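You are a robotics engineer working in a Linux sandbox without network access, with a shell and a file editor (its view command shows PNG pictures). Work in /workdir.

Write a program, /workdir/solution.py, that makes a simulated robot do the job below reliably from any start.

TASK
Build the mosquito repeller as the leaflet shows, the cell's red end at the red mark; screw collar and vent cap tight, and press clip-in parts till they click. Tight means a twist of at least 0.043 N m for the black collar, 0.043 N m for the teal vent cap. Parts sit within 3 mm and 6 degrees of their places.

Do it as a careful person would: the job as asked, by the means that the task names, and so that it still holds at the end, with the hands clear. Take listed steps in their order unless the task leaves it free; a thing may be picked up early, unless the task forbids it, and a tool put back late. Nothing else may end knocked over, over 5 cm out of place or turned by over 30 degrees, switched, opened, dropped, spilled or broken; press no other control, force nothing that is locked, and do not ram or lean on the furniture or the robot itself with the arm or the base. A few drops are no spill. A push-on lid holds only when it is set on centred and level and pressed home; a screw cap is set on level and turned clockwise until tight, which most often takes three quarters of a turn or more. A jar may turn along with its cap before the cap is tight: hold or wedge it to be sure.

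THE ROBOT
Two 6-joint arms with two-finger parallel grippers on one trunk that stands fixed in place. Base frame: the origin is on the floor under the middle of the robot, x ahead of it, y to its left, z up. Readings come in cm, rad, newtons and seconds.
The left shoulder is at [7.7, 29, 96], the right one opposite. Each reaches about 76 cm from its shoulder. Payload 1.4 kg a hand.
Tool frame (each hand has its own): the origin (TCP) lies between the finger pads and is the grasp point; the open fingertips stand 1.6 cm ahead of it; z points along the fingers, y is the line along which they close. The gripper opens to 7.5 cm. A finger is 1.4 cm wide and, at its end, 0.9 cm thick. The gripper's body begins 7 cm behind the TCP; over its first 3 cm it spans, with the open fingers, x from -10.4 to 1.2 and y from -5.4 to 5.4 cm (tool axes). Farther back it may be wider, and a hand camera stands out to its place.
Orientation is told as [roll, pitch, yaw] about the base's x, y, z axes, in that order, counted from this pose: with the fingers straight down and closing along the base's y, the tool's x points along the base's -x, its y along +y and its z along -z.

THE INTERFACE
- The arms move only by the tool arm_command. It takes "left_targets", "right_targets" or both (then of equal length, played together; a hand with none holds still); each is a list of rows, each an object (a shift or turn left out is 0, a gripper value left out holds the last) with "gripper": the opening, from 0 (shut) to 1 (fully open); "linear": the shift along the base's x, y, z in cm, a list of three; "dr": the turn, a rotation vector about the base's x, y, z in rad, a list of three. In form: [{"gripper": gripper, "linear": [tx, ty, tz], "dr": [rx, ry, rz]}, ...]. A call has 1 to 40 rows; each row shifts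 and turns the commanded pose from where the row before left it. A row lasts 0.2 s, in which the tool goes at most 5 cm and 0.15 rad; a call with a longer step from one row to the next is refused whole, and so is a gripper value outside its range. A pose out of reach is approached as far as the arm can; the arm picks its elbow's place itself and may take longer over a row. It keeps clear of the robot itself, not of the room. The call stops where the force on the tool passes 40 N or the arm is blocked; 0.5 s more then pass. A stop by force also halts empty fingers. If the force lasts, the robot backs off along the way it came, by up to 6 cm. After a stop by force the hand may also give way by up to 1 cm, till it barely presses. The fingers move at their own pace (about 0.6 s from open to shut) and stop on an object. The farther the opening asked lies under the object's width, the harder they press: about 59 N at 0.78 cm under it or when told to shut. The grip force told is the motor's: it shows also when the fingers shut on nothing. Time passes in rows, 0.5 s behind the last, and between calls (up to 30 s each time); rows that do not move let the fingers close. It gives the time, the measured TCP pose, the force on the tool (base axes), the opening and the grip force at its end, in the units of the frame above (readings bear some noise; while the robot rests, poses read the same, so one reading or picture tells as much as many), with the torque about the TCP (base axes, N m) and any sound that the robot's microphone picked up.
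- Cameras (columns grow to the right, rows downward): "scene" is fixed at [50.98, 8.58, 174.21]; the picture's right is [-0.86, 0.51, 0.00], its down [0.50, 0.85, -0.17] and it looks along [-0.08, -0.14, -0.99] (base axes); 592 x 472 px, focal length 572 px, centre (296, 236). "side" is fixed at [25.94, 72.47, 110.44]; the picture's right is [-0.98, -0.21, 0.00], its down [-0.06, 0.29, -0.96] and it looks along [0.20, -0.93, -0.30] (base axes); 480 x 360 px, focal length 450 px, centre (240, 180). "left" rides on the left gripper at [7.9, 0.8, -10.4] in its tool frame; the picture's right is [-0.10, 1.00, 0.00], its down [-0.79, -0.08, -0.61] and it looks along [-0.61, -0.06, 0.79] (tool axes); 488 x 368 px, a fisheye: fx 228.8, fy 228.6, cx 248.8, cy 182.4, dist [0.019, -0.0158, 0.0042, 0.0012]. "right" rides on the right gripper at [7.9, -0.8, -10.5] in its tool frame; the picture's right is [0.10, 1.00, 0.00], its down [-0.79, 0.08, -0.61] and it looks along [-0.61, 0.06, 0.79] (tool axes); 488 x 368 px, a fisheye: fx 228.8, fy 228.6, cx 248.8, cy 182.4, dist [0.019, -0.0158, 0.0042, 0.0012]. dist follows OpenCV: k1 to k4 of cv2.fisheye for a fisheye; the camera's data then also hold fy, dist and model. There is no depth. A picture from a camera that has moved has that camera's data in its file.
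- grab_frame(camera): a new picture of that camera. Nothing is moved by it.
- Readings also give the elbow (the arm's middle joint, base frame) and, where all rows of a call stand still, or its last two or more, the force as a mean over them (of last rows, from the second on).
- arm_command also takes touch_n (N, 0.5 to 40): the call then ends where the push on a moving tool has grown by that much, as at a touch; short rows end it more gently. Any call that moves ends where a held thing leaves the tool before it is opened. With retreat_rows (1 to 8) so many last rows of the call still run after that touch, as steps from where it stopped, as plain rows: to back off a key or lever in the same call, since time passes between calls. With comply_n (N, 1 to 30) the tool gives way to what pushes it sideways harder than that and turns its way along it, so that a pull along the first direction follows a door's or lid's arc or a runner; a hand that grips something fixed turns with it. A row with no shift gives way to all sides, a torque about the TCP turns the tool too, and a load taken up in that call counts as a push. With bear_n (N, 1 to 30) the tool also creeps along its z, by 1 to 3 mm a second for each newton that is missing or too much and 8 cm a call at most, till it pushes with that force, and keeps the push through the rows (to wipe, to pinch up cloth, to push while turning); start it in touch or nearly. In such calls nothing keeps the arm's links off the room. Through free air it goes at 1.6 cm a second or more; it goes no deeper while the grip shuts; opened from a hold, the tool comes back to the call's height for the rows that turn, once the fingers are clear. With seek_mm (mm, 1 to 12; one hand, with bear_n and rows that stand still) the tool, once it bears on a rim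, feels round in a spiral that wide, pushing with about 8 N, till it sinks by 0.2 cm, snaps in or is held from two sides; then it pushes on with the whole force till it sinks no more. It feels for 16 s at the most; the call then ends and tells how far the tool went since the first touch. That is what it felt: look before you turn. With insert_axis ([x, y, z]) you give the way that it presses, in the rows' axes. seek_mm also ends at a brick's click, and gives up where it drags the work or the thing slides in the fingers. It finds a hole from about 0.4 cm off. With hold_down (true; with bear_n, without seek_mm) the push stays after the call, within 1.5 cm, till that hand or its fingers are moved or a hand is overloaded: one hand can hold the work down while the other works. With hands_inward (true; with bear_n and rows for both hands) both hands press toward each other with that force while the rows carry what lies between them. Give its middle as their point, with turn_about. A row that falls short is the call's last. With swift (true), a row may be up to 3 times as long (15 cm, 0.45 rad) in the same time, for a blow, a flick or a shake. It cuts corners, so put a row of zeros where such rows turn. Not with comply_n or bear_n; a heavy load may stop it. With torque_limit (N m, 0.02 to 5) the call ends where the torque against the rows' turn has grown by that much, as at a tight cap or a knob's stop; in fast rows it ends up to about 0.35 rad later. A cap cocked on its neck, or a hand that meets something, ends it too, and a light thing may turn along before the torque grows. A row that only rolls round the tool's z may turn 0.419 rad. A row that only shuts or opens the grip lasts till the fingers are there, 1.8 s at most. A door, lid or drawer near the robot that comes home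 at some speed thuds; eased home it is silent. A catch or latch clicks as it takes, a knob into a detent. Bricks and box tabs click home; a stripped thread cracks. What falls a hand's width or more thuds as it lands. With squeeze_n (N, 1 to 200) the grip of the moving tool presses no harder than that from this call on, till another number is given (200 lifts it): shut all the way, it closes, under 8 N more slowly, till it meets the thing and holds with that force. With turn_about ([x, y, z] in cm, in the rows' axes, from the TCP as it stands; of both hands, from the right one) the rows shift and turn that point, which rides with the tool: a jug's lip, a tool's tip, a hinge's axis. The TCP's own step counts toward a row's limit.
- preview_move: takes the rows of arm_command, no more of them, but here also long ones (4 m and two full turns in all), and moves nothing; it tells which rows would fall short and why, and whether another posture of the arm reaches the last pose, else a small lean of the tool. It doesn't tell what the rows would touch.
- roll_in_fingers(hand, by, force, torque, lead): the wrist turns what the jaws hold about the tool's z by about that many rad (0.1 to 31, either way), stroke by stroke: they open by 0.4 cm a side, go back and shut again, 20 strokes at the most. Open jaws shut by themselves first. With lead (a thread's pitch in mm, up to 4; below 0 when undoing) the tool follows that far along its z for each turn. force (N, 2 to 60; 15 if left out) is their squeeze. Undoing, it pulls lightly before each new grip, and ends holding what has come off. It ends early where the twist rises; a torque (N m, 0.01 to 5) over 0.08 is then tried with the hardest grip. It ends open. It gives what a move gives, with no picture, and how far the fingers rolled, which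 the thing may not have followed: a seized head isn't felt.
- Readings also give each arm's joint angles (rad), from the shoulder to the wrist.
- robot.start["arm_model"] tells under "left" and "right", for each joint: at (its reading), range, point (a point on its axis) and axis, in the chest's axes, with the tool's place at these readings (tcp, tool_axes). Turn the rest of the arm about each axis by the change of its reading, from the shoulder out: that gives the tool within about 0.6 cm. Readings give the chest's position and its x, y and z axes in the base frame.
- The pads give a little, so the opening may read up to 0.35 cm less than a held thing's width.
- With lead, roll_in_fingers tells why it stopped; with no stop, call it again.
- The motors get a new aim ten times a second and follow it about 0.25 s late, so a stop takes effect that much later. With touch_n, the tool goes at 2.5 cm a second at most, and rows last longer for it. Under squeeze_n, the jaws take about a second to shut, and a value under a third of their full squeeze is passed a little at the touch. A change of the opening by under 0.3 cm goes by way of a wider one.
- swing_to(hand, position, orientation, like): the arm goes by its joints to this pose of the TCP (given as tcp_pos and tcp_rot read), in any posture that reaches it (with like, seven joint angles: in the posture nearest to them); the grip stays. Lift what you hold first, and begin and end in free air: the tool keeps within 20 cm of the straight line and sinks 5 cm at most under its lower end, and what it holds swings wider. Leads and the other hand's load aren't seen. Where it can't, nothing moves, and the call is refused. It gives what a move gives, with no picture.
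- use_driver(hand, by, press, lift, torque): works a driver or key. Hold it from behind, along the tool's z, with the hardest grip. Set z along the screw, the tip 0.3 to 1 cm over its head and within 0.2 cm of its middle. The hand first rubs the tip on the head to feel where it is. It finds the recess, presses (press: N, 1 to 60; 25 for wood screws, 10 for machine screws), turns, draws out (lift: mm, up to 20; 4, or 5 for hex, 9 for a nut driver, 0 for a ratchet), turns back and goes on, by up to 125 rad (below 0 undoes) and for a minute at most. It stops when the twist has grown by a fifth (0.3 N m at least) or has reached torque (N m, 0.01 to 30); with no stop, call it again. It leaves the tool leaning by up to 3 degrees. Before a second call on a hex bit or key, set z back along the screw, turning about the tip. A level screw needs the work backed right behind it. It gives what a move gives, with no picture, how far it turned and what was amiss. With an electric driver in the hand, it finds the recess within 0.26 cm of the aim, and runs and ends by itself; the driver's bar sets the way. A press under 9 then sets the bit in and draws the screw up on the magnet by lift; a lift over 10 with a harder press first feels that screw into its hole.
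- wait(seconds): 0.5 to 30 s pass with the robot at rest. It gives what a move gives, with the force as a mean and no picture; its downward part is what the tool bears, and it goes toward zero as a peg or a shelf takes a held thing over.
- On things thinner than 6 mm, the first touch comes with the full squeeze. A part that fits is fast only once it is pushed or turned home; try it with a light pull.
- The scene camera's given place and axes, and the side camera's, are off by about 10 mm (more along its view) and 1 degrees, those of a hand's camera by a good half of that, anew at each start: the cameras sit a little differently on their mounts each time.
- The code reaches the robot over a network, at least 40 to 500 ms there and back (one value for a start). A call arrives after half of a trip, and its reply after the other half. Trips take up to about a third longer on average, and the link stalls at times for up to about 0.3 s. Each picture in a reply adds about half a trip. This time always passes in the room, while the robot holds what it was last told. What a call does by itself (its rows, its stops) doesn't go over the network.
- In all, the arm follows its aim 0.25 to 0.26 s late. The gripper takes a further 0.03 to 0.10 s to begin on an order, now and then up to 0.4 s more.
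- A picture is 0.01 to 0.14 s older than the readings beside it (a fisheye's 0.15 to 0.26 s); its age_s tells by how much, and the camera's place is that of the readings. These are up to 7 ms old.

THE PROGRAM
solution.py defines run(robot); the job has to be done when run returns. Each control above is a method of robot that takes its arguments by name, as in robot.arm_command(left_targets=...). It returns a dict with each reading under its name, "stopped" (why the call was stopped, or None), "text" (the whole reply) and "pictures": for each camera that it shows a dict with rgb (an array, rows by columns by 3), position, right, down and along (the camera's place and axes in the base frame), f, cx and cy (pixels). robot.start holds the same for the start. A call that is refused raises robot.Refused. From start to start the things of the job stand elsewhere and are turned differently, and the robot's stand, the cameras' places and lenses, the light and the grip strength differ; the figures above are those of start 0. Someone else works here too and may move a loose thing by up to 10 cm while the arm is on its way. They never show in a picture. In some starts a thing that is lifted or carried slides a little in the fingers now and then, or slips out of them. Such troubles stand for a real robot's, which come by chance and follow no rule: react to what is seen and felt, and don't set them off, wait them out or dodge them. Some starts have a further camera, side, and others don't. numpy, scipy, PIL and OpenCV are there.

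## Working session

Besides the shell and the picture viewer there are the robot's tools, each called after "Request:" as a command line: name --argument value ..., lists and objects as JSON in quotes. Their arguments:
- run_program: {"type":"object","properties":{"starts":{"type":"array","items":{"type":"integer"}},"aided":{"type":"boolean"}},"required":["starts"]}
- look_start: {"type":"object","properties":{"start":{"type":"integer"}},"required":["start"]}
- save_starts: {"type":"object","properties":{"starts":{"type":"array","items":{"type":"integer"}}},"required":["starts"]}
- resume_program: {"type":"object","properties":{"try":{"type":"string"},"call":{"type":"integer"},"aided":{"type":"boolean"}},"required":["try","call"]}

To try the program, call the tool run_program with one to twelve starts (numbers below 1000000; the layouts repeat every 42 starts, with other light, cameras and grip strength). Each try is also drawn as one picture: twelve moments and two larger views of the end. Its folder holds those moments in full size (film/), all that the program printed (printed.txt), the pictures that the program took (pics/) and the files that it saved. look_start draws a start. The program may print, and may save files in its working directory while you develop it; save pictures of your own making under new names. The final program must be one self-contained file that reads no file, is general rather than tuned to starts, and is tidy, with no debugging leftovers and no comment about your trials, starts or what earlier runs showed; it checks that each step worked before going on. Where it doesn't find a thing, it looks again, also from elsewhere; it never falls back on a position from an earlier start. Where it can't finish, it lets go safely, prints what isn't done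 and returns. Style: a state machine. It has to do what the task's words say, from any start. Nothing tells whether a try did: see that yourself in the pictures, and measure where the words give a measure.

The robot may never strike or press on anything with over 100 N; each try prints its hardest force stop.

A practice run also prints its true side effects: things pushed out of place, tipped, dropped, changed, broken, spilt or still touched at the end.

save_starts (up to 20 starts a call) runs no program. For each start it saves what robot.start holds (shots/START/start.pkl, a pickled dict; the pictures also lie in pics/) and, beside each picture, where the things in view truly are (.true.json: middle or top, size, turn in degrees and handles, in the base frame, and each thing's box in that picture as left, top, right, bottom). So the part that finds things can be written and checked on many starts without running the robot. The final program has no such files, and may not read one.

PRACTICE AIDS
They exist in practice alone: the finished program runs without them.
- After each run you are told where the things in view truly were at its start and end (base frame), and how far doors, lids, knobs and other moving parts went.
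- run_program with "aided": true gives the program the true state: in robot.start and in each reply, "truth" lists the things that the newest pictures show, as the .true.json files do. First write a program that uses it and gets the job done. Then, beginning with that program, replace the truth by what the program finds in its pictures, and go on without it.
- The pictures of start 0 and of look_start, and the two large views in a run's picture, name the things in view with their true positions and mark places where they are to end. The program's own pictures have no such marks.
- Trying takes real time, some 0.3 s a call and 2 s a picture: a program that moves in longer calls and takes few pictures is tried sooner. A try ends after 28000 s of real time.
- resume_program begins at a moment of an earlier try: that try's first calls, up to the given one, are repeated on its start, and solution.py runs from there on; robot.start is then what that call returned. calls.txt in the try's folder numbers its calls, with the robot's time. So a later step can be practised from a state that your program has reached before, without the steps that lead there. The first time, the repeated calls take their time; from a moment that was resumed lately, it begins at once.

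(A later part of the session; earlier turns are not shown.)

```bash
cd /workdir; cat src/a_geometry.py src/g_parts.py src/j_bench.py src/e_room.py
```

```text
"""Builds the mosquito repeller.

Lengths are in cm and angles in rad; a pose is a 4 x 4 matrix in the base frame.
The hand cameras locate themselves and the parts by fitting edge models, a planner picks
grips (standing parts up or passing them between the hands where needed), and a state
machine takes the parts through the leaflet's steps, checking each before the next.
"""
from copy import copy
from dataclasses import dataclass
from itertools import product

import cv2
import numpy as np
from scipy.spatial.transform import Rotation

cv2.setNumThreads(1)

# ---------------------------------------------------------------- geometry

EX, EY, EZ = np.eye(3)
DOWN = np.diag([-1.0, 1.0, -1.0])
TABLE = 75.0
QUARTER = np.pi / 2
norm = np.linalg.norm


def dot(a, b):
    return a[..., 0] * b[..., 0] + a[..., 1] * b[..., 1] + a[..., 2] * b[..., 2]


def unit(v):
    v = np.asarray(v, float)
    return v / (np.sqrt(np.einsum("...i,...i", v, v))[..., None] + 1e-12)


def cross(a, b):
    return np.stack([a[..., i] * b[..., j] - a[..., j] * b[..., i] for i, j in ((1, 2), (2, 0), (0, 1))], -1)


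def rotation(vector):
    return cv2.Rodrigues(np.asarray(vector, float))[0]


def rotation_vector(R):
    return Rotation.from_matrix(R).as_rotvec()


def about(axis, angle):
    """Rotation matrices about a coordinate axis (0, 1, 2), for any array of angles."""
    angle = np.asarray(angle, float)
    i, j = (axis + 1) % 3, (axis + 2) % 3
    R = np.zeros(angle.shape + (3, 3))
    R[..., axis, axis] = 1
    R[..., i, i] = R[..., j, j] = np.cos(angle)
    R[..., j, i] = np.sin(angle)
    R[..., i, j] = -np.sin(angle)
    return R


def pose(R=np.eye(3), t=(0, 0, 0)):
    R, t = np.asarray(R, float), np.asarray(t, float)
    T = np.zeros(np.broadcast_shapes(R.shape[:-2], t.shape[:-1]) + (4, 4))
    T[..., :3, :3], T[..., :3, 3], T[..., 3, 3] = R, t, 1
    return T


def inverse(T):
    R = np.swapaxes(T[..., :3, :3], -1, -2)
    return pose(R, -(R @ T[..., :3, 3:])[..., 0])


def apply(T, X):
    return np.asarray(X, float) @ T[:3, :3].T + T[:3, 3]


def shifted(T, d):
    T = T.copy()
    T[..., :3, 3] += d
    return T


def nudged(T, d):
    """T shifted by d[:3] and turned about its own origin by d[3:]."""
    return pose(rotation(d[3:]) @ T[:3, :3], T[:3, 3] + d[:3])


def gap(A, B):
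    """The nudge that takes B to A."""
    return np.r_[A[:3, 3] - B[:3, 3], rotation_vector(A[:3, :3] @ B[:3, :3].T)]


def turn_onto(a, b):
    """The shortest rotation that takes direction a to direction b."""
    axis = cross(a, b)
    if norm(axis) < 1e-6:
        axis = cross(a, EX if abs(a[0]) < 0.9 else EY) * 1e-6
    return rotation(unit(axis * 1e6) * np.arctan2(norm(cross(a, b)), a @ b))


def angle_between(a, b):
    return np.arccos(np.clip(dot(a, b), -1, 1))


def wrap(angle, period=2 * np.pi):
    return (angle + period / 2) % period - period / 2


def lever(offset):
    """Turns a nudge about one point into the same motion about a point offset from it."""
    L = np.eye(6)
    L[:3, 3:] = cross(np.eye(3), np.asarray(offset, float)).T
    return L


def spread(*sigmas):
    return np.diag(np.square(sigmas).astype(float))


class Trouble(Exception):
    """A step did not work out; the state machine decides what to try next."""



# ---------------------------------------------------------------- the parts

UPRIGHT, LYING, INVERTED = about(1, [0, QUARTER, np.pi])
ROUND_RESTS = (UPRIGHT, LYING, INVERTED)
PLUG_RESTS = (*ROUND_RESTS, about(1, 1.16))
BOX_RESTS = (*ROUND_RESTS, about(0, QUARTER))
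LOOSE, CLIP, SCREW = range(3)


@dataclass
class Part:
    title: str
    rests: tuple                # the attitudes in which it can lie on a flat surface, the usual one first
    turns: int = 0              # in how many turns about its z it fits; 0 for any
    hollow: tuple = None        # the middle of its hollow in the pad, and how deep it sits there
    widths: tuple = ()          # between the fingers, closing along its y and its x; one if it is round
    band: tuple = ()            # where along its z it can be gripped: from, best, to
    carrier: str = None         # the part that it is fitted to
    seat: np.ndarray = None     # its pose in the carrier's frame when it is home
    ledges: tuple = ()          # the heights above home at which it can catch on a rim, the highest first
    play: tuple = (0.05, 0.05)  # how far off it can be, along the carrier's x and y, and still go in
    throat: float = 0.3         # how far below such a rim it must get to be surely in
    spare: float = 0.0          # how far above home the fingers may have to let go
    fixing: int = LOOSE
    thread: float = 0.0         # how far it turns from the start of its thread until it is tight
    straddle: float = 0.0       # how far the fingertips open to press on its top


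PARTS = {
    "foot": Part("heater foot", (UPRIGHT,), turns=1),
    "shell": Part("heater shell", BOX_RESTS, turns=2, widths=(5.0, 5.6), band=(1.0, 4.8, 6.7),
                  carrier="foot", seat=pose(t=(SOCKET_X, 0, FOOT_TOP)), ledges=(2.1, 0.78), fixing=CLIP, straddle=5.5),
    "cap": Part("vent cap", ROUND_RESTS, widths=(4.88,), band=(0.1, 1.2, 2.3),
                carrier="shell", seat=pose(t=(0, 0, SHELL_TOP)), ledges=(0.57,), fixing=SCREW, thread=3 * np.pi),
    "cover": Part("cell cover", (*ROUND_RESTS, about(1, 0.45)), turns=2, hollow=(-5.5, -11, 0.55),
                  widths=(np.inf, 2.7), band=(0.55, 1.25, 1.9),
                  carrier="foot", seat=pose(t=(BAY_X, 0, FOOT_TOP - 0.55)), ledges=(0.55,), fixing=CLIP),
    "refill": Part("refill", BOX_RESTS, turns=2, widths=(3.0, 3.6), band=(0.5, 2.8, 3.9),
                   carrier="foot", seat=pose(t=(SOCKET_X, 0, 2.0)), ledges=(1.2,)),
    "cell": Part("heater cell", (LYING, UPRIGHT, INVERTED), hollow=(6, -11, 0.2), widths=(1.8,), band=(0, 3.2, 6.4),
                 carrier="foot", seat=pose(about(0, -QUARTER), (BAY_X, -3.2, 2.4)), ledges=(0.9,), play=(0.3, 0.055), spare=0.4),
    "ring": Part("heating ring", (UPRIGHT, about(0, 0.3), LYING, INVERTED), turns=2, hollow=(0, 1.8, 0.42),
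                 widths=(2.84,), band=(0.45, 1.6, 2.2),
                 carrier="shell", seat=pose(t=(0, 0, 6.41)), ledges=(1.66, 0.42), fixing=CLIP, straddle=1.1),
    "collar": Part("collar", ROUND_RESTS, widths=(2.58,), band=(0.1, 1.2, 2.15),
                   carrier="refill", seat=pose(t=(0, 0, 4.28)), ledges=(1.92, 1.12), fixing=SCREW, thread=4 * np.pi),
    "button": Part("button cap", PLUG_RESTS, hollow=(-7.5, 1.8, 0.6), widths=(1.72,), band=(0.62, 1.1, 1.6),
                   carrier="foot", seat=pose(t=(LAMP_X, -2, FOOT_TOP - 0.62)), ledges=(0.62,), fixing=CLIP),
    "lens": Part("lamp lens", PLUG_RESTS, hollow=(-7.5, -4.5, 0.6), widths=(1.22,), band=(0.62, 1.1, 1.6),
                 carrier="foot", seat=pose(t=(LAMP_X, 2, FOOT_TOP - 0.62)), ledges=(0.62,), fixing=CLIP),
    "holder": Part("wick holder", PLUG_RESTS, hollow=(-7.5, 9.8, 0.6), widths=(1.66,), band=(0.6, 1.0, 1.4),
                   carrier="refill", seat=pose(t=(0, 0, 4.8)), ledges=(0.6,), fixing=CLIP),
    "wick": Part("wick", (UPRIGHT, LYING), hollow=(7.2, -4.5, 1.2), widths=(0.7,), band=(0, 7.4, 8.5),
                 carrier="refill", seat=pose(t=(0, 0, 0.4)), ledges=(6.1,), throat=0.6),
}
STEPS = ("cell", "cover", "lens", "button", "refill", "holder", "collar", "wick", "shell", "ring", "cap")
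HOLLOWS = np.array([np.add(PARTS[name].hollow[:2], offset) for name, offsets in (
    ("cover", np.outer([-3.9, 3.9], EY[:2])), ("cell", np.outer([-2.7, -1, 1, 2.7], EX[:2])), ("ring", np.outer([-1, 1], EY[:2])),
    ("button", [0]), ("lens", [0]), ("holder", [0]), ("wick", [0])) for offset in offsets])


# ---------------------------------------------------------------- what is where

LYING_STILL = spread(0.15, 0.15, 0.005, 0.001, 0.001, 0.03)
SNUG = spread(0.02, 0.02, 0.005, 0.001, 0.001, 0.03)
SURVEY = {"right": [((-2, -8), 0), ((-1, -20), -0.6), ((-2, -2), 0.5), ((1, -16), 0.4)],
          "left": [((-2, 8), 0), ((-3, 26), 0.3), ((-2, 2), -0.4), ((1, 22), -0.7)]}
SIDES = (((-0.6, 0.45), (0.6, 0.7)), ((1.3, 0.45), (-1.3, 0.8)), ((0, 0.9), (0, 0.2)))      # bearing and slant of views


class Bench:
    """The things on the table, as the hands' cameras have seen them. The pad fixes the frame."""

    def __init__(self, robot):
        self.sounds = []
        self.hands = [Hand(robot, name, self.sounds) for name in ("left", "right")]
        self.things, self.lost, self.views = {"trunk": Thing("trunk", np.eye(4))}, {}, []
        views = [hand.view_of(robot.start["pictures"][hand.name]) for hand in self.hands]
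        self.place_pad(views + [View(robot.start["pictures"]["scene"])])
        self.lost, self.sought = {name: None for name in PARTS}, set()

    def place_pad(self, views):
        grid = table_grid((25, -35), (65, 20), 1)
        maps = [pad_evidence(view, shifted(np.tile(view.T, (grid.size // 3, 1, 1)), -grid.reshape(-1, 3)), 1.6) for view in views]
        total = sum(cv2.dilate(m.reshape(grid.shape[:2]), np.ones((5, 5))) for m in maps)
        self.pad = self.things["pad"] = Thing("pad", pose(t=grid.reshape(-1, 3)[cv2.GaussianBlur(total, (0, 0), 1.5).argmax()]))
        self.things["leaflet"] = Thing("leaflet", pose(about(1, -0.94), (12.8, 9.5, 0)), base=self.pad)

    @property
    def scene(self):
        return list(self.things.values())

    def relief(self, *without):
        """The heights to keep above; where a lost part may be, that is its own height."""
        things, blanket = [thing for thing in self.scene if thing.name not in without], 0
        for name, place in self.lost.items():
            height = np.ptp(SHAPES[name].corners[:, 2]) + PAD_TOP
            if place is None:
                blanket = max(blanket, min(height, 9))
            else:
                radius = SHAPES[name].radius + 2 if name in self.sought else 13
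                things.append(Thing("area", pose(t=(*place[:2], TABLE)), shape=Shape(WOOD, 9).drum(radius, 0, height)))
        return Relief(things, blanket)

    def use(self, hand):
        """Gets the other hand out of the way."""
        for other in self.hands:
            if other is not hand:
                other.park(self.relief())

    def place(self, found):
        """Notes where a part is; what is fitted to it goes along."""
        self.lost.pop(found.name, None)
        self.sought.discard(found.name)
        for thing in self.scene:
            if thing.base and thing.base.name == found.name:
                thing.base = found
        self.things[found.name] = found

    def lose(self, name):
        self.lost[name] = self.things.pop(name).middle

    def look(self, hand, name=None):
        """Takes a picture and fits the camera, the held part and the things in view to it.

        Returns the view; the named part gets a rating of how well it was seen.
        """
        view = hand.snap()
        if hand.held:
            hand.check_grip(view, self.scene)
            view = view.without([Thing(hand.held.name, view.T @ inverse(hand.mount) @ hand.held.T)], 5)
        expected, prior, scene = view.T, view.cov, self.scene
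        near = [thing for thing in scene if thing.name in PARTS and norm(thing.middle - view.eye) < 32
                and view.shows(view.project(apply(thing.T, thing.shape.corners))).mean() > 0.2]
        located = hand.locate(view, [self.pad, *near], scene)
        if name in self.things:
            target = self.things[name].base or self.things[name]
            target.cov = target.cov + spread(0.3, 0.3, 0, 0, 0, 0.05) * (0.01 if target.snug else 1)
            group = [thing for thing in scene if target in (thing, thing.base)]
            start = nudged(target.T, best_nudge(view, group, scene, target.T[:3, 3], target.cov))
            adjust([view], group, [target], scene, FINE[1:], [start])
        if located:
            loose = [thing for thing in scene if thing.name in PARTS and not thing.base and any(thing in (t, t.base) for t in near)]
            for thing in loose:
                thing.cov = SNUG if thing.snug else LYING_STILL if thing.level else thing.cov + spread(*[0.1] * 3, *[0.02] * 3)
            start, view.T = view.T, expected
            adjust([view], [self.pad, *near], [view, *loose], scene, (3, 2, 2), [start])
            hand.cal.learn(view.sensitivity, prior, gap(view.T, expected), view.cov + spread(*[0.02] * 3, *[0.001] * 3))
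            self.balance(hand, view)
            self.views = [*self.views[-11:], view]
        if name in self.things:
            self.things[name].rating = rating(self.things[name], [view], scene)
        return view

    def measure(self, name, views):
        """A fitted part as the views show it, and how far its highest end stands above its place."""
        home, scene = self.things[name], self.scene
        pivot = lever(home.T[:3, 3] - home.middle)
        cov = pivot @ spread(0.04, 0.04, 0.3, 0.05, 0.05, 0.01) @ pivot.T
        fits = [Thing(name, home.T, cov) for _ in range(2)]
        for seen, step in zip(fits, (np.zeros(6), best_nudge(views[-1], [home], scene, home.T[:3, 3], cov))):
            adjust(views, [seen], [seen], scene, FINE[2:], [nudged(home.T, step)])
            seen.rating = rating(seen, views, scene)
        best = fits[1] if fits[1].rating > fits[0].rating + 0.15 else fits[0]
        ends = np.outer(home.shape.corners[:, 2], EZ)
        return best, (apply(best.T, ends) - apply(home.T, ends))[:, 2].max()

    def check_around(self, view, point, needed=None):
        """Gives up the places of loose parts near a point that the view does not confirm."""
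        strays = {needed} if needed and self.things[needed].rating < FOUND and not self.things[needed].base else set()
        for thing in self.scene if view in self.views else ():
            if thing.name in PARTS and not thing.base and norm(thing.middle[:2] - point[:2]) < 20:
                shown = view.skin(thing, self.scene)[2].sum()
                if shown > max(40, 0.4 * view.skin(thing, [], masked=False)[2].sum()) and rating(thing, [view], self.scene) < 0.1:
                    strays.add(thing.name)
        for name in strays:
            self.lose(name)
        if strays:
            self.views = [view]
            raise Trouble("no longer in its place: " + ", ".join(PARTS[name].title for name in strays))

    def balance(self, hand, view):
        """Takes the pad's colour as the camera's grey."""
        uv = view.skin(self.pad, self.scene)[0]
        if len(uv) > 300 and len(hand.whites) < 6:
            hand.whites.append(np.median(view.sample(uv), 0))
            hand.white[:] = np.median(hand.whites, 0)
            for old in self.views:
                old.maps.pop("colours", None)

    def look_at(self, hand, point, distance, name=None, **where):
        relief = self.relief()
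        T, cost = hand.vantage(point, distance, relief, **where)
        if cost < 100:
            self.use(hand)
            hand.travel(T, relief)
            self.look(hand, name)

    def nearest_hand(self, point):
        return min(self.hands, key=lambda hand: norm(point - hand.chain.base) + 15 * bool(hand.held))

    def search(self, name, grid):
        """Looks for a part in the recent views and keeps it if it is found."""
        found, foot = [], self.things.get("foot")
        for platform in (self.pad, foot) if self.views else ():
            if platform is self.pad or foot and name != "foot" and over(foot, grid, -1).any() and not (found and found[0].rating > FOUND):
                found = sorted(found + Search(name, self.views, self.scene, platform).run(grid), key=lambda thing: -thing.rating)
        if found and found[0].rating > FOUND:
            rivals = [thing.rating for thing in found if name != "wick" and thing.T[:3, 2] @ found[0].T[:3, 2] < 0.95]
            found[0].lead = found[0].rating - max(rivals, default=0)
            self.place(found[0])
        elif name in self.things:
            self.lose(name)
        elif found and (found[0].rating > 0.15 or self.lost[name] is None):
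            self.lost[name] = found[0].middle
        return found[0] if found else None

    def survey(self, turn=0.0):
        """Looks over the whole table and searches it for the parts that are lost."""
        self.views, centre = [], self.pad.T[:3, 3]
        for hand in reversed(self.hands):
            for offset, bearing in SURVEY[hand.name]:
                self.look_at(hand, centre + [*offset, 0], 33, bearing=bearing + turn)
        for name in [name for name in PARTS if name in self.lost]:
            self.search(name, table_grid(centre[:2] - [16, 34], centre[:2] + [13, 42], 0.4))

    def look_around(self, point, distance, turn=0.0, name=None, sides=SIDES[0]):
        """Looks at a place from two sides."""
        hand = self.nearest_hand(point)
        for bearing, slant in sides:
            self.look_at(hand, point, distance, name, bearing=bearing + wrap(turn, 1.5), slant=slant)

    def inspect(self, name, point, reach, distance, turn=0.0):
        """Searches a place for a part with fresh views, and goes closer and further round while its pose is in doubt."""
        self.views = []
        for sides in SIDES:
            self.look_around(point, distance, turn, sides=sides)
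            found = self.search(name, table_grid(point[:2] - reach, point[:2] + reach, 0.3))
            if not found or found.rating < 0.1 or found.rating > SURE and found.lead > 0.2:
                break
            point, reach, distance = found.middle, 2, 14 + found.shape.radius

    def find_lost(self, turn, needed):
        """Looks for lost parts around where they were, and for those that are needed now all over the table."""
        for name, place in list(self.lost.items()):
            if place is not None and (name in needed or name not in self.sought):
                self.inspect(name, place, 13, 27, turn)
                if name in self.lost:
                    self.sought.add(name)
        if set(needed) & set(self.lost):
            self.survey(wrap(turn + 0.3, 1.2))


# ---------------------------------------------------------------- room for the hands

def finger_side(z):
    """A finger's least x and its thickness, at z in the tool frame."""
    return (np.interp(z, [-5.2, -4.6, -3.7, -2.5, 0.1, 1.6], [-10, -8, -6, -4.5, -1.8, -0.6]),
            np.interp(z, [-7, -4.9, -1.2, 1.6], [2.6, 2.2, 0.9, 0.9]))


def hand_points(least, most):
    """Points that the fingers' ends sweep between two openings, and points on the rest of the hand (tool frame)."""
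    def level(z, xs, ys):
        back, thick = finger_side(z)
        return product(np.linspace(back, 0.6, xs), np.outer([-1, 1], np.linspace(least / 2, most / 2 + thick, ys)).flat, [z])

    ends = [point for z, xs in ((1.6, 3), (0.8, 3), (-0.4, 3), (-1.6, 4), (-2.7, 5)) for point in level(z, xs, 3)]
    rest = [*(point for z in (-3.7, -4.5, -5.2) for point in level(z, 4, 2)),
            *product(np.linspace(-10.4, 1.2, 6), np.linspace(-5.4, 5.4, 6), [-7]),
            *product([-10.4, 1.2], np.linspace(-5.4, 5.4, 5), [-10]),
            *[(x, y, z) for x, z in ((3, -10.6), (5.5, -10.6), (8, -10.2), (10.3, -10.6)) for y in (-2, 0, 2)],
            *product([-9, 0], [-4, 0, 4], [-13, -16, -19, -22, -25])]
    return np.array(ends), np.array(rest)


class Relief:
    """Height maps of the table and what stands on it, grown by a fine and a coarse margin."""

    CELL, ORIGIN, SIZE = 0.125, np.array([5.0, -70.0]), (640, 1120)

    def __init__(self, things, blanket=0.0):
        top = np.full(self.SIZE, TABLE + blanket, np.float32)
        x, y = (self.ORIGIN[k] + self.CELL * np.arange(self.SIZE[k]) for k in range(2))
        for thing in things:
            if thing.name == "pad":
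                ahead, aside = x - thing.middle[0], y - thing.middle[1]
                leaflet = np.outer(np.clip((ahead - 12) * 1.45, 0, 28), np.abs(aside - 9.5) < 22.5)
                top = np.maximum(top, (TABLE + leaflet).astype(np.float32))
            for hull in thing.shape.hulls if thing.name != "leaflet" else ():
                X = apply(thing.T, hull)
                outline = cv2.convexHull(((X[:, :2] - self.ORIGIN) / self.CELL * 16).astype(np.int32)[:, ::-1])
                inside = cv2.fillConvexPoly(np.zeros(self.SIZE, np.uint8), outline, 1, shift=4) > 0
                top[inside] = np.maximum(top[inside], X[:, 2].max())
        self.exact = top
        self.fine, self.coarse = (cv2.dilate(top, cv2.getStructuringElement(cv2.MORPH_ELLIPSE, (n, n))) for n in (5, 19))

    def height(self, X, top):
        i = np.clip(np.rint((X[..., :2] - self.ORIGIN) / self.CELL).astype(int), 0, np.array(self.SIZE) - 1)
        return top[i[..., 0], i[..., 1]]

    def above(self, T, points, top):
        X = points @ np.swapaxes(T[..., :3, :3], -1, -2) + T[..., None, :3, 3]
        return (X[..., 2] - self.height(X, top)).min(-1)

    def close_room(self, T, least, most, tight=False):
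        """Room under the fingers at work; the hand's body must keep a wider berth."""
        fingers, body = hand_points(least, most)
        return np.minimum(self.above(T, fingers, self.exact if tight else self.fine), self.above(T, body, self.coarse) - 0.3)

    def wide_room(self, T, opening, load=()):
        """Room under the hand and its load when under way."""
        return self.above(T, np.vstack([*hand_points(opening, opening), np.reshape(load, (-1, 3))]), self.coarse)
```

```bash
cd /workdir; cat src/h_find.py; cat dev/stub.py
```

```text
# ---------------------------------------------------------------- finding parts

RESTING = spread(0.3, 0.3, 0.01, 0.002, 0.002, 0.2)
LEANING = spread(0.3, 0.3, 0.3, 0.2, 0.2, 0.2)


def over(platform, X, inset=0.0):
    """Which points lie over the pad or the foot."""
    return (np.abs((X[..., :2] - platform.T[:2, 3]) @ platform.T[:2, :2]) < platform.shape.corners[:, :2].max(0) - inset).all(-1)


def laid(shape, R, middle, level):
    """Poses with attitudes R, the shape's middle over given points and its lowest point at a level."""
    T = pose(R, middle - R @ shape.middle)
    T[..., 2, 3] = level - (R[..., 2, :] @ shape.corners.T).min(-1)
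    return T


def trust(view, X):
    return np.minimum(1.0, (22 / norm(X - view.eye, axis=-1)) ** 2)


class Search:
    """Looks for one part in some views: colour tells where, and edges tell exactly how it lies.

    The part may lie on the table or on a platform: the pad, or the foot with what is fitted to it.
    """

    def __init__(self, name, views, scene, platform=None):
        self.name, self.shape, self.part = name, SHAPES[name], PARTS[name]
        self.scene = [thing for thing in scene if thing.name != name]
        self.platform, self.on_foot = platform, platform and platform.name == "foot"
        self.top = FOOT_TOP if self.on_foot else PAD_TOP
        parts = [thing for thing in self.scene if thing.name in PARTS
                 and (platform not in (thing, thing.base) or not self.on_foot or thing.shape.colour == self.shape.colour)]
        leaflet = [thing for thing in scene if thing.name == "leaflet"]
        self.all = [(view, blanked, blanked.without(leaflet)) for view in views for blanked in [view.without(parts)]]
        self.near = self.all
        skin = self.shape.skin[self.shape.skin[:, 7] != UNKNOWN]
        self.skin = skin[np.random.default_rng(0).permutation(len(skin))[:100]]

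    def peaks(self, grid, count):
        """Where on the table the views agree that there is something of the part's colour."""
        level = np.where(over(self.platform, grid), self.top, 0)
        size = np.sort(np.ptp(self.shape.corners, axis=0))
        score = -1
        for height in (0.5 * size[0], min(2, 0.7 * np.ptp(self.shape.corners[:, 2]))):
            X = grid + (level + height)[..., None] * EZ
            votes, voters = 0, 0.2
            for _, _, view in self.all:
                uv, weight = view.project(X), trust(view, X)
                votes, voters = votes + weight * view.likeness(uv, self.shape.colour), voters + weight * view.shows(uv)
            score = np.maximum(score, votes / voters)
        score, peaks = cv2.GaussianBlur(score, (0, 0), 0.25 * size[1] / (grid[1, 0, 0] - grid[0, 0, 0])), []
        while len(peaks) < count and score.max() > (0 if peaks else -0.2):
            peaks.append(grid.reshape(-1, 3)[score.argmax()])
            score[norm(grid - peaks[-1], axis=-1) < self.shape.radius + 0.5] = -1
        return peaks

    def focus(self, point):
        order = np.argsort([norm(view.eye - point) + 99 * ~view.shows(view.project(point + 2 * EZ)) for _, view, _ in self.all])
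        self.near = [self.all[k] for k in order[:4]]

    def scores(self, poses, edges=1.0):
        """For many poses: how well skin colours and edges fit, on average over the views."""
        turn, shift = np.swapaxes(poses[:, :3, :3], 1, 2), poses[:, None, :3, 3]
        X, normals = self.skin[:, :3] @ turn + shift, self.skin[:, 3:6] @ turn
        total = weights = 0
        for _, view, coloured in self.near:
            facing = np.maximum(normals @ unit(view.eye - X[0].mean(0)), 0)
            score = 4 * (coloured.likeness(view.project(X), self.skin[:, 7].astype(int)) * facing) @ self.skin[:, 6] / self.skin[:, 6].sum()
            if edges:
                eyes = ((view.eye - shift) @ poses[:, :3, :3])[:, 0]
                points, along, _, _, _, shown = self.shape.outline(eyes, 1 + len(self.shape.edges) // 110)
                uv = view.project(points @ turn + shift)
                tangent = view.project((points + 0.05 * along) @ turn + shift) - uv
                score += 2 * edges * (view.edginess(uv, tangent) * shown).mean(1)
            total, weights = total + trust(view, X[0, 0]) * score, weights + trust(view, X[0, 0])
        return total / weights

    def climb(self, poses, starts, sigma, plan):
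        """A random search that narrows down; plan gives, for each round, tries and the weight of edges."""
        rng, best = np.random.default_rng(0), np.atleast_2d(starts)
        for k, (count, edges) in enumerate(plan):
            tries = np.vstack([best, best[rng.integers(len(best), size=count)] + rng.normal(size=(count, len(sigma))) * sigma * 0.6 ** k])
            scores = self.scores(poses(tries), edges)
            best = tries[np.argsort(-scores)[:max(3, count // 12)]]
        return scores.max(), poses(best)[0]

    def resting(self, rest, point, level, near):
        def poses(p):
            return laid(self.shape, about(2, p[:, 2]) @ rest, np.c_[p[:, :2], 0 * p[:, 0]], level)
        plain = self.part.turns == 0 and abs(rest[2, 2]) > 0.99
        starts = np.c_[np.tile(point[:2], (24, 1)), np.arange(24) * np.pi / 12]
        plan = [(40, 0), (30, 0), (20, 1)] if plain else [(240, 0), (120, 0), (80, 1), (50, 1), (40, 1)]
        return self.climb(poses, starts, np.array([near, near, 0.3]), plan)

    def guesses(self, peak):
        """Poses around a peak that fit: (score, pose, covariance, how odd it would be)."""
        near = 0.3 + 0.15 * self.shape.radius
        levels = [TABLE] * int(~over(self.platform, peak, 2 * near)) + [TABLE + self.top] * int(over(self.platform, peak, -2 * near))
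        found = [(*self.resting(rest, peak, level, near), RESTING, 0.06 * (k > 0) + 0.06 * (rest[2, 2] < -0.9))
                 for (k, rest), level in product(enumerate(self.part.rests), levels)]
        found.sort(key=lambda guess: guess[3] - guess[0])
        found = found[:3]
        by_rim = over(self.platform, peak, -self.shape.radius - 1) and not over(self.platform, peak, self.shape.radius)
        if self.on_foot or by_rim and self.name != "foot":
            def poses(p):
                R = Rotation.from_rotvec(p[:, 3:]).as_matrix()
                return pose(R, p[:, :3] - R @ self.shape.middle)
            for T in (found[0][1], laid(self.shape, self.part.rests[0], peak, TABLE + self.top - 0.8)):
                start = np.r_[apply(T, self.shape.middle), rotation_vector(T[:3, :3])]
                plan = [(300, 0), (200, 0), (120, 1), (80, 1), (60, 1)]
                found.append((*self.climb(poses, start, np.array([0.4] * 3 + [0.4, 0.4, 0.6]), plan), LEANING, 0.12))
        best = max(guess[0] for guess in found)
        return [(like, cov, odd + 0.06 * (cov is LEANING and like[2, 2] < -0.3))
                for score, T, cov, odd in found if score > best - 0.2 for like in self.lookalikes(T, cov is LEANING)]

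    def lookalikes(self, T, leaning):
        """Poses that fill nearly the same space."""
        turns = about(2, {"shell": [0, QUARTER], "refill": [0, QUARTER], "foot": [0, np.pi]}.get(self.name, [0]))
        if self.name != "cover" and (leaning or abs(T[2, 2]) < 0.2):
            turns = [*turns, *(INVERTED @ turns)]
        return [T @ pose(turn, self.shape.middle - turn @ self.shape.middle) for turn in turns]

    def trial(self, T, cov, odd):
        thing, views = Thing(self.name, T, cov, level=cov is not LEANING), [view for view, _, _ in self.near]
        edges = refine(thing, views, self.scene)
        return thing, edges, colour_match(thing, [view for _, _, view in self.near], self.scene), odd

    def rated(self, trials):
        """The trials' things with their ratings, best first."""
        most_edges, most_area = (max(1, *(trial[k][1] for trial in trials)) for k in (1, 2))
        for thing, edges, colour, odd in trials:
            thing.rating = 1.3 * (edges[0] - 0.35 * edges[1]) / most_edges + colour[0] / most_area - odd
        return sorted((trial[0] for trial in trials), key=lambda thing: -thing.rating)

    def run(self, grid):
        """Candidates over a grid of table points, best first."""
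        found = []
        if self.part.hollow and not self.on_foot:
            hollow = self.platform.T[:3, 3] + [*self.part.hollow[:2], 0]
            if norm(grid - hollow, axis=-1).min() < 1:
                self.focus(hollow)
                T = self.resting(self.part.rests[0], hollow, TABLE + PAD_TOP - self.part.hollow[2], 0.03)[1]
                found = self.rated([self.trial(T, spread(0.05, 0.05, 0.01, 0.005, 0.005, 0.2), -0.15)])
                found[0].snug = True
        for peak in self.peaks(grid, 3):
            if max((thing.rating for thing in found), default=0) > 0.7:
                break
            self.focus(peak)
            found += self.rated([self.trial(*guess) for guess in self.guesses(peak)])
        return sorted(found, key=lambda thing: -thing.rating)


def colour_match(thing, views, scene):
    """The summed likeness of a thing's visible skin, and that skin's area (px)."""
    skins = [(view, *view.skin(thing, scene)) for view in views]
    return np.sum([(view.likeness(uv, colours) @ area, area.sum()) for view, uv, colours, area in skins], 0)


def turned_to_tabs(ring, views):
    """The ring's pose with its x through the two silver tabs, which are bluer than the rest."""
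    turns = about(2, np.arange(72) * np.pi / 72)
    X = apply(ring.T, np.array([(r, y, 2.2) for r in (-1.15, -0.9, 0.9, 1.15) for y in (-0.08, 0.08)]) @ turns.transpose(0, 2, 1))
    score = np.zeros(len(turns))
    for view in views:
        if unit(view.eye - ring.middle) @ ring.T[:3, 2] > 0.3:
            uv = view.project(X)
            blue = view.sample(uv) @ [-1, 0, 1] / (view.sample(uv).sum(-1) + 10)
            shown = view.shows(uv)
            score += trust(view, ring.middle) ** 2 * ((blue - np.median(blue[shown]) if shown.any() else 0 * blue) * shown).sum(1)
    return ring.T @ pose(turns[score.argmax()])


def refine(thing, views, scene, reaches=(4, 3, 2, 2)):
    """Fits one thing to views that stay as they are."""
    if thing.name == "ring":
        prior = thing.cov
        adjust(views, [thing], [thing], scene, reaches[:2])
        thing.T, thing.cov = turned_to_tabs(thing, views), prior
    return adjust(views, [thing], [thing], scene, reaches)[thing.name]


def rating(thing, views, scene):
    """How well a thing fits the views as it stands: about 1 if it is there, below 0 if not."""
    matched, seen = adjust(views, [thing], [], scene, [2])[thing.name]
    likeness, area = colour_match(thing, views, scene)
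    return 1.3 * (matched - 0.35 * seen) / max(seen, 1) + likeness / max(area, 1)
import sys
sys.path.insert(0,'/workdir/dev')
import devrun as D
from devrun import *
D.QUIET=True;D.LIMIT=1300
def run(robot):
    lib.MOST_TROUBLES=4
    job,state=begin(robot);job.todo=list(CHAINS[start_number()//42%4]);drive(job,state,skip=True)
```

```bash
cd /workdir; cat dev/devrun.py; cat dev/sm.py; cat dev/ed.py
```

```text
"""dev wrapper: logging, checkpoints, picture records"""
import os,sys
os.environ['OMP_NUM_THREADS']=os.environ['OPENBLAS_NUM_THREADS']='1'
import lib,re,traceback,json
from lib import *
class Rob:
    def __init__(s,r,n=0): s.r=r;s.n=n;s.start=r.start;s.Refused=r.Refused;s.truth={};s.clock=0;s.note(r.start)
    def note(s,rep):
        s.clock=rep.get('clock',s.clock);s.last=rep
        t=rep.get('truth')
        if t:
            for x in (t['things'] if isinstance(t,dict) else t):
                if x['name'] in SHORT: s.truth[SHORT[x['name']]]=x
    def __getattr__(s,k):
        f=getattr(s.r,k)
        def g(**a):
            rep=f(**a);s.n+=k!='preview_move';s.note(rep);print(s.n,k,{x:y for x,y in a.items() if 'targets' not in x},*[l for l in rep['text'].splitlines() if not re.match('chest|(left|right)_(elbow|joint)|truth',l)],sep=' | ',file=CALLS,flush=True)
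            extra=[l for l in rep['text'].splitlines() if re.search('sound|heard|click|thud|crack|short|reach|clear',l,re.I) and 'seek' not in a]
            if extra or rep.get('stopped') and 'torque' not in rep['stopped']: P('   !!',(rep.get('stopped') or '').split('; the comm')[0],*extra)
            return rep
        return g
def P(*a): print(*[f'{x:.2f}' if isinstance(x,(float,np.floating)) else x for x in a],file=LOG,flush=True)
QUIET=False;LIMIT=1500
MM=np.array([10,10,10,57.3,57.3,57.3])
def f1(v): return '['+' '.join('%.1f'%x for x in v)+']'
def record(view,things,tag,at,size):
    im=cv2.hconcat([closeup(view,at,size,240),closeup(view,at,size,240,things)]);cv2.imwrite(f'L{ROB.n:04d}_{tag}.png',im[...,::-1])
def closeup(v,X,size,n=260,things=()):
    z=unit(X-v.eye);r=unit(np.cross(z,EZ));dn=np.cross(z,r);a,b=np.meshgrid(*[np.linspace(-size,size,n)]*2)
    uv=v.project(X+a[...,None]*r+b[...,None]*dn).astype(np.float32);im=cv2.remap(v.image,uv,None,cv2.INTER_CUBIC)
    im=(255*np.clip(im/np.percentile(im,99.5),0,1)**.8).astype(np.uint8)
    for t in things:
        Q=v.contour(t,things)[0]-v.eye;Q=Q*(norm(X-v.eye)/(Q@z))[:,None]
        for p in Q: cv2.circle(im,tuple(np.round((np.array([p@r,p@dn])/size+1)/2*(n-1)*16).astype(int)),10,(255,0,255),-1,cv2.LINE_AA,4)
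    return im
def true_rel(name,ref='foot'):
    t,f=ROB.truth.get(name),ROB.truth.get(ref)
    if not t or not f: return ''
    d=(np.array(t['centre'])-f['centre'])@about(2,np.radians(f['yaw']));return f"TRUE {name} rel {d[0]:.2f} {d[1]:.2f} z{t['foot_top_z'][0]-75:.1f}-{t['foot_top_z'][1]-75:.1f} t{t['tilt']} y{wrap(t['yaw']-f['yaw'],360):.0f}"
_look=Bench.look
_snap=Hand.snap
def snap(hand):
    v=_snap(hand)
    if BENCH is not None:
        keep=BENCH.views;BENCH.views=[]
        Pk(open(f'K{ROB.n:04d}.pkl','wb')).dump((BENCH,hand.name,LOOKING,pack(ROB.last['pictures'][hand.name]),ROB.truth));BENCH.views=keep
    return v
Hand.snap=snap;BENCH=ROB=None
def replay(f):
    """bench, hand, name, truth; hand.snap gives the recorded picture"""
    b,h,name,pic,tr=Up(open(f,'rb')).load();hand=b.hands[h=='right'];pic=unpack(pic);hand.snap=lambda:hand.view_of(pic);return b,hand,name,tr
def look(b,hand,name=None):
    global BENCH,LOOKING
    BENCH,LOOKING=b,name
    e=hand.tool;t0=b.things[name].T if name in b.things else None;h0=hand.held.T if hand.held else None
    v=_look(b,hand,name);o=[f'  #{ROB.n} look {hand.name[0]}','' if b.views and b.views[-1] is v else 'NOLOC',f1(gap(hand.tool,e)*MM)]
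    things=b.scene
    if name in b.things: t=b.things[name];o+=[name,t.rating,f1(gap(t.T,t0)*MM)];at,size=t.middle,min(t.shape.radius,4)+1
    if hand.held:
        o+=['held',hand.held.rating,f1(gap(hand.held.T,h0)*MM)];w=Thing(hand.held.name,v.T@inverse(hand.mount)@hand.held.T);things=things+[w];at,size=w.middle-.5*EZ,w.shape.radius+1
    if name in b.things or hand.held:
        u=copy(v);u.free=hand.view_of(ROB.last['pictures'][hand.name]).free if 'pictures' in ROB.last and ROB.last['pictures'] else v.free;record(u,things,name or 'held',at,size)
    if not QUIET or 'NOLOC' in o: P(*o)
    return v
Bench.look=look
_search=Bench.search
def search(b,name,grid):
    t=_search(b,name,grid);tr=ROB.truth.get(name);e='';bad=False
    if t and tr and 'pad' in ROB.truth: e=f1((t.middle-b.pad.middle-tr['centre']+ROB.truth['pad']['centre'])*10)+f" tilt {np.degrees(np.arccos(np.clip(t.T[2,2],-1,1))):.0f}/{tr['tilt']} yaw {np.degrees(np.arctan2(t.T[1,0],t.T[0,0])):.0f}/{tr['yaw']}"
    if e: bad=norm(t.middle-b.pad.middle-tr['centre']+ROB.truth['pad']['centre'])>.3 or abs(np.degrees(np.arccos(np.clip(t.T[2,2],-1,1)))-tr['tilt'])>8 or (PARTS[name].turns and abs(wrap(np.degrees(np.arctan2(t.T[1,0],t.T[0,0]))-tr['yaw'],360/PARTS[name].turns))>6 and tr['tilt']<30)
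    if not QUIET or not t or t.rating<.5 or bad: P('  search',name,t and t.rating,e)
    return t
Bench.search=search
_measure=Bench.measure
def measure(b,name,views):
    t,e=_measure(b,name,views);P('  seen',name,len(views),t.rating,'rise',e,true_rel(name)[10+len(name):]);return t,e
Bench.measure=measure
_follow=Arm.follow
def follow(h,path,opening=None,free=True,ease=True,**k):
    u=h.u[5]
    try: _follow(h,path,opening,free,ease,**k)
    except Stopped as e:
        if not ease: TW.append('%.1f:STOP'%(u-h.u[5]))
        raise
    if not ease: TW.append('%.1f:%.2f'%(u-h.u[5],h.twist))
Arm.follow=follow;TW=[]
_nudge=Arm.nudge
def nudge(h,step,free=True):
    u=h.u;sd=h.cal.side.copy();_nudge(h,step,free);print(ROB.n,h.name[0],int(free),*np.round(np.r_[step*1000,(h.u-u)*1000,sd],1),file=NUDGES,flush=True)
Arm.nudge=nudge;NUDGES=open('/dev/null','w')
lib.print=P;LOG=sys.stdout
class Pk(pickle.Pickler):
    def persistent_id(s,o):
        if isinstance(o,Rob): return 'rob'
        if isinstance(o,Shape): return next((k for k,v in SHAPES.items() if v is o),None)
class Up(pickle.Unpickler):
    def find_class(s,m,n): return (ROB.Refused if ROB else Exception) if n=='Refused' else super().find_class(m,n)
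    def persistent_load(s,k): return ROB if k=='rob' else SHAPES[k]
def checkpoint(job,state):
    import gzip
    b=job.bench;keep=b.views;b.views=[]
    try: Pk(open(f'ck{ROB.n:04d}.pkl','wb')).dump((job,state.__name__,ROB.n,ROB.truth))
    except Exception as e: os.remove(f'ck{ROB.n:04d}.pkl')
    b.views=keep
def begin(robot,resume=None):
    global LOG,CALLS,ROB,NUDGES
    NUDGES=open('nudges.txt','w')
    LOG=open('log.txt','w');CALLS=open('replies.txt','w');ROB=Rob(robot)
    if resume:
        job,state,ROB.n,ROB.truth=Up(open(resume,'rb')).load();return job,getattr(job,state)
    job=Job(ROB);return job,job.survey
def status(job):
    h=job.leg.hand;o=[]
    if h.held and job.leg.final:
        try:
            o+=[f1(job.offset()*10),'r%.1f/%.1f'%(job.carrier.rating,h.held.rating)]
            t,f=ROB.truth.get(job.name),ROB.truth.get('foot')
            foot=job.bench.things['foot'];W=h.tool@h.held.T
            e=(apply(W,h.held.shape.middle)-foot.middle)-(np.array(t['centre'])-f['centre']);x=unit(h.tool[:3,0]*[1,1,0])
            o+=['err',f1(np.array([e@x,e@np.cross(x,EZ),e[2]])*10),'t%.0f'%np.degrees(np.arccos(W[2,2]))]
        except Exception: pass
    return o+[true_rel(job.name)[10+len(job.name):]]
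CHAINS=[STEPS,STEPS[:4],STEPS[4:8],('refill',*STEPS[8:])]
def start_number(): return int(os.getcwd().split('start')[-1])
def drive(job,state,until=None,skip=False):
    while state:
        n=state.__name__;o=[]
        if n=='finish' and skip and len(job.todo)>1:
            P('SKIP',job.name)
            if job.holding: job.hand.open_to(4);job.withdraw(job.hand)
            gone={job.name}
            for k in STEPS:
                if PARTS[k].carrier in gone: gone.add(k)
            job.todo=[k for k in job.todo if k not in gone];job.begin_part()
            if job.todo: state=job.locate;continue
        if n=='pick': o=[job.name,job.leg.hand.name,'final' if job.leg.final else 'free' if job.leg.goals is None else 'stop',f'tilt={np.degrees(np.arccos(min(1,-(squared_up(job.name,job.bench.things[job.name].T)@job.leg.grip)[2,2]))):.0f}',job.leg.cost]
        elif n in VERBOSE: o=status(job)
        if n not in('locate','plan','approach','set_down','align','insert','sink','stroke','wind_back','check') or not QUIET:
            if TW: P('  twists',*TW);TW.clear()
            P(f'{n.upper()} #{ROB.n}',*o)
        if n not in('stroke','wind_back'): checkpoint(job,state)
        if ROB.n>LIMIT: P('LIMIT');return
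        if until and until(job,state): return
        try: state=job.step(state)
        except Exception: P(traceback.format_exc()[-700:]);return
VERBOSE=('align','insert','sink','press','screw','release','caught')
"""one line a part: sm.py RUNNO [starts]"""
import sys,glob,re
r=sys.argv[1]
for d in sorted(glob.glob(f'/workdir/runs/{r}_start*'),key=lambda d:int(d.split('start')[-1])):
    s=d.split('start')[-1]
    if sys.argv[2:] and s not in sys.argv[2:]: continue
    out=[];cur=None;toks=[]
    def flush():
        t=[]
        for x in toks:
            if t and t[-1][0]==x: t[-1][1]+=1
            else: t.append([x,1])
        line=' '.join(x+(f'*{n}' if n>1 else '') for x,n in t)
        line=re.sub(r'(?:P C(?:\*\d)? ){3,}',lambda m:f'(P C)*{m.group(0).count("P")} ',line)
        if line: out.append(line)
        toks.clear()
    for l in open(d+'/log.txt'):
        w=l.split()
        if not w: continue
        if w[0]=='PICK':
            if w[2]!=cur: flush();cur=w[2];toks.append(f'{cur}{w[1]}:')
            toks.append(w[3][0]+{'final':'F','stop':'s','free':'free'}[w[4]]+(w[5][5:] if int(w[5][5:])>25 else ''))
        elif w[0] in('CAUGHT','PRESS','RELEASE','SCREW','PRESS_HOME','PUT_ASIDE','SLIDE_FOOT','GRIP_AGAIN'): toks.append({'CAUGHT':'C','PRESS':'P','RELEASE':'R','PRESS_HOME':'H','PUT_ASIDE':'aside'}.get(w[0],w[0].lower()))
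        elif w[0] in('SURVEY','RECOVER','twists','seen') : pass
        elif w[0]=='FINISH': toks.append('FINISH'+w[1])
        elif w[0]=='search': toks.append('?'+w[1])
        elif 'NOLOC' in l: toks.append('noloc')
        elif w[0]=='!!':
            toks.append('+'+l.split('heard:')[1].strip().replace(' ','') if 'heard:' in l else '!'+' '.join(w[1:6]))
        else: toks.append('<'+l.strip().replace('the ','')[:60]+'>')
    flush();print('==',s,f'L{int(s)%42}');print(' | '.join(out))
def sub(p,*pairs):
    p='/workdir/src/'+p+'.py' if '/' not in p else p
    s=open(p).read()
    for a,b in pairs:
        assert s.count(a)==1,(p,a,s.count(a))
        s=s.replace(a,b)
    open(p,'w').write(s)
def between(p,a,b,new):
    p='/workdir/src/'+p+'.py' if '/' not in p else p
    s=open(p).read();i=s.index(a);j=s.index(b,i) if b else len(s);open(p,'w').write(s[:i]+new+s[j:])
```

```bash
cd /workdir; python3 dev/sm.py 038 | cut -c1-260 | head -120
```

```text
== 504 L0
?shell | cell#33: rs lF C R | cover#114: rs lF +snap R | lens#184: rs lF P R H*2 <lamp lens is not home yet> ?lens*6 <lamp lens is not where it was> ?lens*3 lF <lamp lens sits badly in fingers> aside lF P +snap R | button#463: lF P R H +snap | refill#518: rs30
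== 505 L1
cell#33: rs lF R | cover#115: rs lF C*12 P C*3 <cell cover does not find its way in> aside lF C +snap R +pop H +snap | lens#454: rs lF P R H +snap | button#543: lF P +snap R | refill#590: lF R | holder#635: lF P R H +snap | collar#691: lF C screw !left hand ou
== 514 L10
slide_foot | cell#51: rs lF <no longer in its place: heater foot> ?foot lF R | cover#146: rs lF +snap R | lens#208: rs lF P +snap R | button#270: rs lF C P +snap R | refill#346: rs lF R | holder#425: lF P +snap R | collar#458: rs lF screw !left hand out of rea
== 516 L12
cell#33: rF R | cover#75: rF C*3 P !stopped in row 6 (right <right arm did not get through: stopped in row 6 (right hand)> <cell cover sits badly in fingers> aside rF P !stopped in row 6 (right <right arm did not get through: stopped in row 6 (right hand)> P !
== 520 L16
cell#33: rs lF C*15 <heater cell does not find its way in> aside lF C R | cover#306: rs lF P +snap R | lens#365: rF +pop <right arm did not get through: stopped in row 11 (right hand> !stopped in row 27 (right <right arm did not get through: stopped in row 27 
== 521 L17
?cover slide_foot | cell#53: rs lF R | cover#140: rs30 lF +snap R | lens#209: rs40 lF P +snap R | button#270: lF P +snap R | refill#308: lF R | holder#352: lF C*2 +snap R | collar#405: rs lF screw !left hand out of reach, <left arm did not get through: out of 
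== 524 L20
?cover | cell#33: rs lF R | cover#111: rs lF +snap R | lens#172: rs ?lens lF46 P +snap R | button#247: lF P R H +snap | refill#307: rF R | holder#360: lF P +snap R | collar#415: rF C screw !right hand out of reach, <right arm did not get through: out of reach>
== 526 L22
cell#33: rs lF R | cover#113: rs lF (P C)*10 <cell cover does not find its way in> aside lF C (P C)*12 <cell cover does not find its way in> aside lF +snap R | lens#664: rs lF P +snap +pop R H +snap | button#742: lF P +snap R | refill#788: lF C*5 R | holder#89
== 532 L28
slide_foot | cell#55: rs lF C R | cover#135: rs lF +snap R | lens#204: rs lF P C <lamp lens sits badly in fingers> aside lF +snap R | button#322: lF P R H +snap | refill#387: rs40 lF R | holder#458: lF C*4 +snap R | collar#536: rs lF screw !left hand out of re
== 533 L29
?cover ?refill ?collar ?button slide_foot | cell#54: rs lF R ?cover*3 | cover#140: rF +snap R +pop H +snap | lens#187: rF P +snap R | button#225: rs30 <no longer in its place: refill> rs lF C P +snap R | refill#341: lF R | holder#388: lF C P +snap R | collar#4
== 534 L30
?button | cell#33: rs lF C R | cover#126: rs lF C (P C)*6 <cell cover does not find its way in> aside lF +snap R | lens#446: rs40 lF P +snap R | button#514: lF P +snap R | refill#550: lF C R | holder#606: lF P +snap R | collar#648: lF screw !left hand out of r
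== 537 L33
?cover ?holder slide_foot | cell#55: rs lF R | cover#124: rs lF C*2 +snap R | lens#203: rs29 lF P +snap R | button#266: rs lF P R H +snap | refill#345: rs lF R | holder#428: ls30 lF C*2 P +snap R | collar#512: rs lF screw !left hand out of reach, <left arm did
```

```bash
cd /workdir; python3 dev/sm.py 038 | cut -c200-1200 | grep -v '^$' | sed 's/<[a-z]* arm did not get through[^>]*>//g' | cut -c1-700
```

```text
 lF P +snap R | button#463: lF P R H +snap | refill#518: rs30 lF R | holder#591: lF C P +snap R | collar#649: rs lF screw !left hand out of reach,  R <collar is not home yet> ?collar*2 noloc ?collar*4 <collar is not where it was> ?collar*4 <collar is nowhere to be seen> <SKIP collar> | wick#862: rF50 C*15 <wick does not find its way in> C*14 R <wick is not home yet> ?wick*3 ?collar rs rF40 <fingers missed wick> <LIMIT>
er#635: lF P R H +snap | collar#691: lF C screw !left hand out of reach,  R <collar is not home yet> ?collar*4 <collar is nowhere to be seen> ?collar*2 <collar is nowhere to be seen> <SKIP collar> | wick#852: rF R | shell#910: rs lF P R H*2 <a clip has not been heard to click> | ring#1024: lF +snap R | cap#1070: lF screw !left hand out of reach,  R H <vent cap is not home yet> grip_again screw !left hand out of reach,  R H <vent cap is not home yet> FINISH#1181 <Not done: vent cap>
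 lF P +snap R | collar#458: rs lF screw !left hand out of reach,  R <collar is not home yet> noloc ?collar*4 <collar is nowhere to be seen> ?collar*4 <collar is nowhere to be seen> <SKIP collar> | wick#642: rF40 R ?shell*2 | shell#698: rs30 <fingers missed heater shell> ls40 noloc lF (P C)*14 <heater shell does not find its way in> aside lF (P C)*10 <heater shell does not find its way in> aside lF <LIMIT>
t arm did not get through: stopped in row 6 (right hand)> P !stopped in row 6 (right  P +snap R | lens#262: rF C P !stopped in row 1 (right  !stopped in row 7 (right  <no longer in its place: heater foot> <there is no free way for right hand> aside <SKIP lens> | button#361: lF C P +snap R | refill#404: lF C*3 R | holder#488: lF <no longer in its place: lamp lens> ?lens lF C*2 +snap R ?collar | collar#577: rs ?collar*2 lF <no longer in its place: wick> ?collar lF C*10 screw !left hand out of reach,  R <collar is not home yet> ?collar*4 <collar is nowhere to be seen> <SKIP collar> | wick#860: rF30 noloc C noloc C noloc R noloc <wick is not home yet> ?wick*4 <no grip takes wick to its place> ?w
 27 (right  !stopped in row 5 (right  !stopped in row 8 (right  aside <there is no free way for right hand> aside <there is no free way for right hand> aside <there is no free way for right hand> aside <there is no free way for right hand> <SKIP lens> +thud <there is no free way for right hand>*4 <SKIP button> <there is no free way for right hand>*4 <SKIP refill> <there is no free way for right hand>*4 <SKIP shell> FINISH#431 <there is no free way for right hand>
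eft hand out of reach,  R <collar is not home yet> grip_again screw !left hand out of reach,  R <collar is not home yet> <SKIP collar> | wick#539: rs50 lF50 C +pop R H*6 <a clip has not been heard to click> | shell#709: lF P +snap R +pop H +snap +pop H*4 +snap +pop H*3 <a clip has not been heard to click> | ring#867: rs lF +snap R | cap#941: rs lF screw !left hand out of reach,  R H noloc <vent cap is not home yet> grip_again screw !left hand out of reach,  R H <vent cap is not home yet> FINISH#1091 <Not done: vent cap>
d out of reach,  R <collar is not home yet> ?collar*4 <collar is nowhere to be seen> ?collar*3 <collar is nowhere to be seen> <SKIP collar> | wick#579: rF R | shell#629: lF (P C)*14 <heater shell does not find its way in> aside lF C (P C)*11 <heater shell does not find its way in> aside lF (P C)*3 P R <LIMIT>
| button#742: lF P +snap R | refill#788: lF C*5 R | holder#898: lF C*15 <wick holder does not find its way in> aside lF C*11 <LIMIT>
lF C*4 +snap R | collar#536: rs lF screw !left hand out of reach,  R <collar is not home yet> grip_again screw !left hand out of reach,  R <collar is not home yet> <SKIP collar> | wick#664: rF50 C*15 <wick does not find its way in> C*5 R <wick is not home yet> ?wick*6 ls38 ls rs <fingers missed wick> lF40 C R | shell#1105: ls40 lF P +snap R +pop H +snap +pop H*4 +snap +pop H*3 <a clip has not been heard to click> | ring#1285: rs30 <LIMIT>
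 R | refill#341: lF R | holder#388: lF C P +snap R | collar#446: rs lF C screw !left hand out of reach,  R <collar is not home yet> ?collar*4 <collar is nowhere to be seen> ?collar*2 !left hand out of reach,  <SKIP collar> | wick#617: rF40 noloc C R noloc <wick is not home yet> ?wick*3 ls47 <fingers missed wick> rs rF40 <fingers missed wick> rF40 C*5 R | shell#874: rs lF C*3 P R H*2 <a clip has not been heard to click> | ring#1016: rs lF +snap R | cap#1097: lF screw !left hand out of reach,  R H <vent cap is not home yet> grip_again screw !left hand out of reach,  R H noloc <vent cap is not home yet> FINISH#1212 <Not done: vent cap>
#606: lF P +snap R | collar#648: lF screw !left hand out of reach,  R <collar is not home yet> ?collar*4 <collar is nowhere to be seen> ?collar*4 <collar is nowhere to be seen> <SKIP collar> | wick#810: lF30 R | shell#864: lF P R H*2 <a clip has not been heard to click> | ring#943: lF +snap R | cap#992: lF screw !left hand out of reach,  R H <vent cap is not home yet> grip_again screw !left hand out of reach,  R H <vent cap is not home yet> FINISH#1101 <Not done: vent cap>
ollar#512: rs lF screw !left hand out of reach,  R <collar is not home yet> grip_again screw !left hand out of reach,  R <collar is not home yet> <SKIP collar> | wick#647: rF50 C*3 R | shell#724: rs ?shell lF P +snap R +pop H +snap +pop H*4 +pop H*3 <heater shell is not home yet> ?shell*4 <heater shell is nowhere to be seen> ?shell*5 <heater shell is not where it was> ?shell*4 <heater shell is nowhere to be seen> <SKIP shell> FINISH#1055
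```

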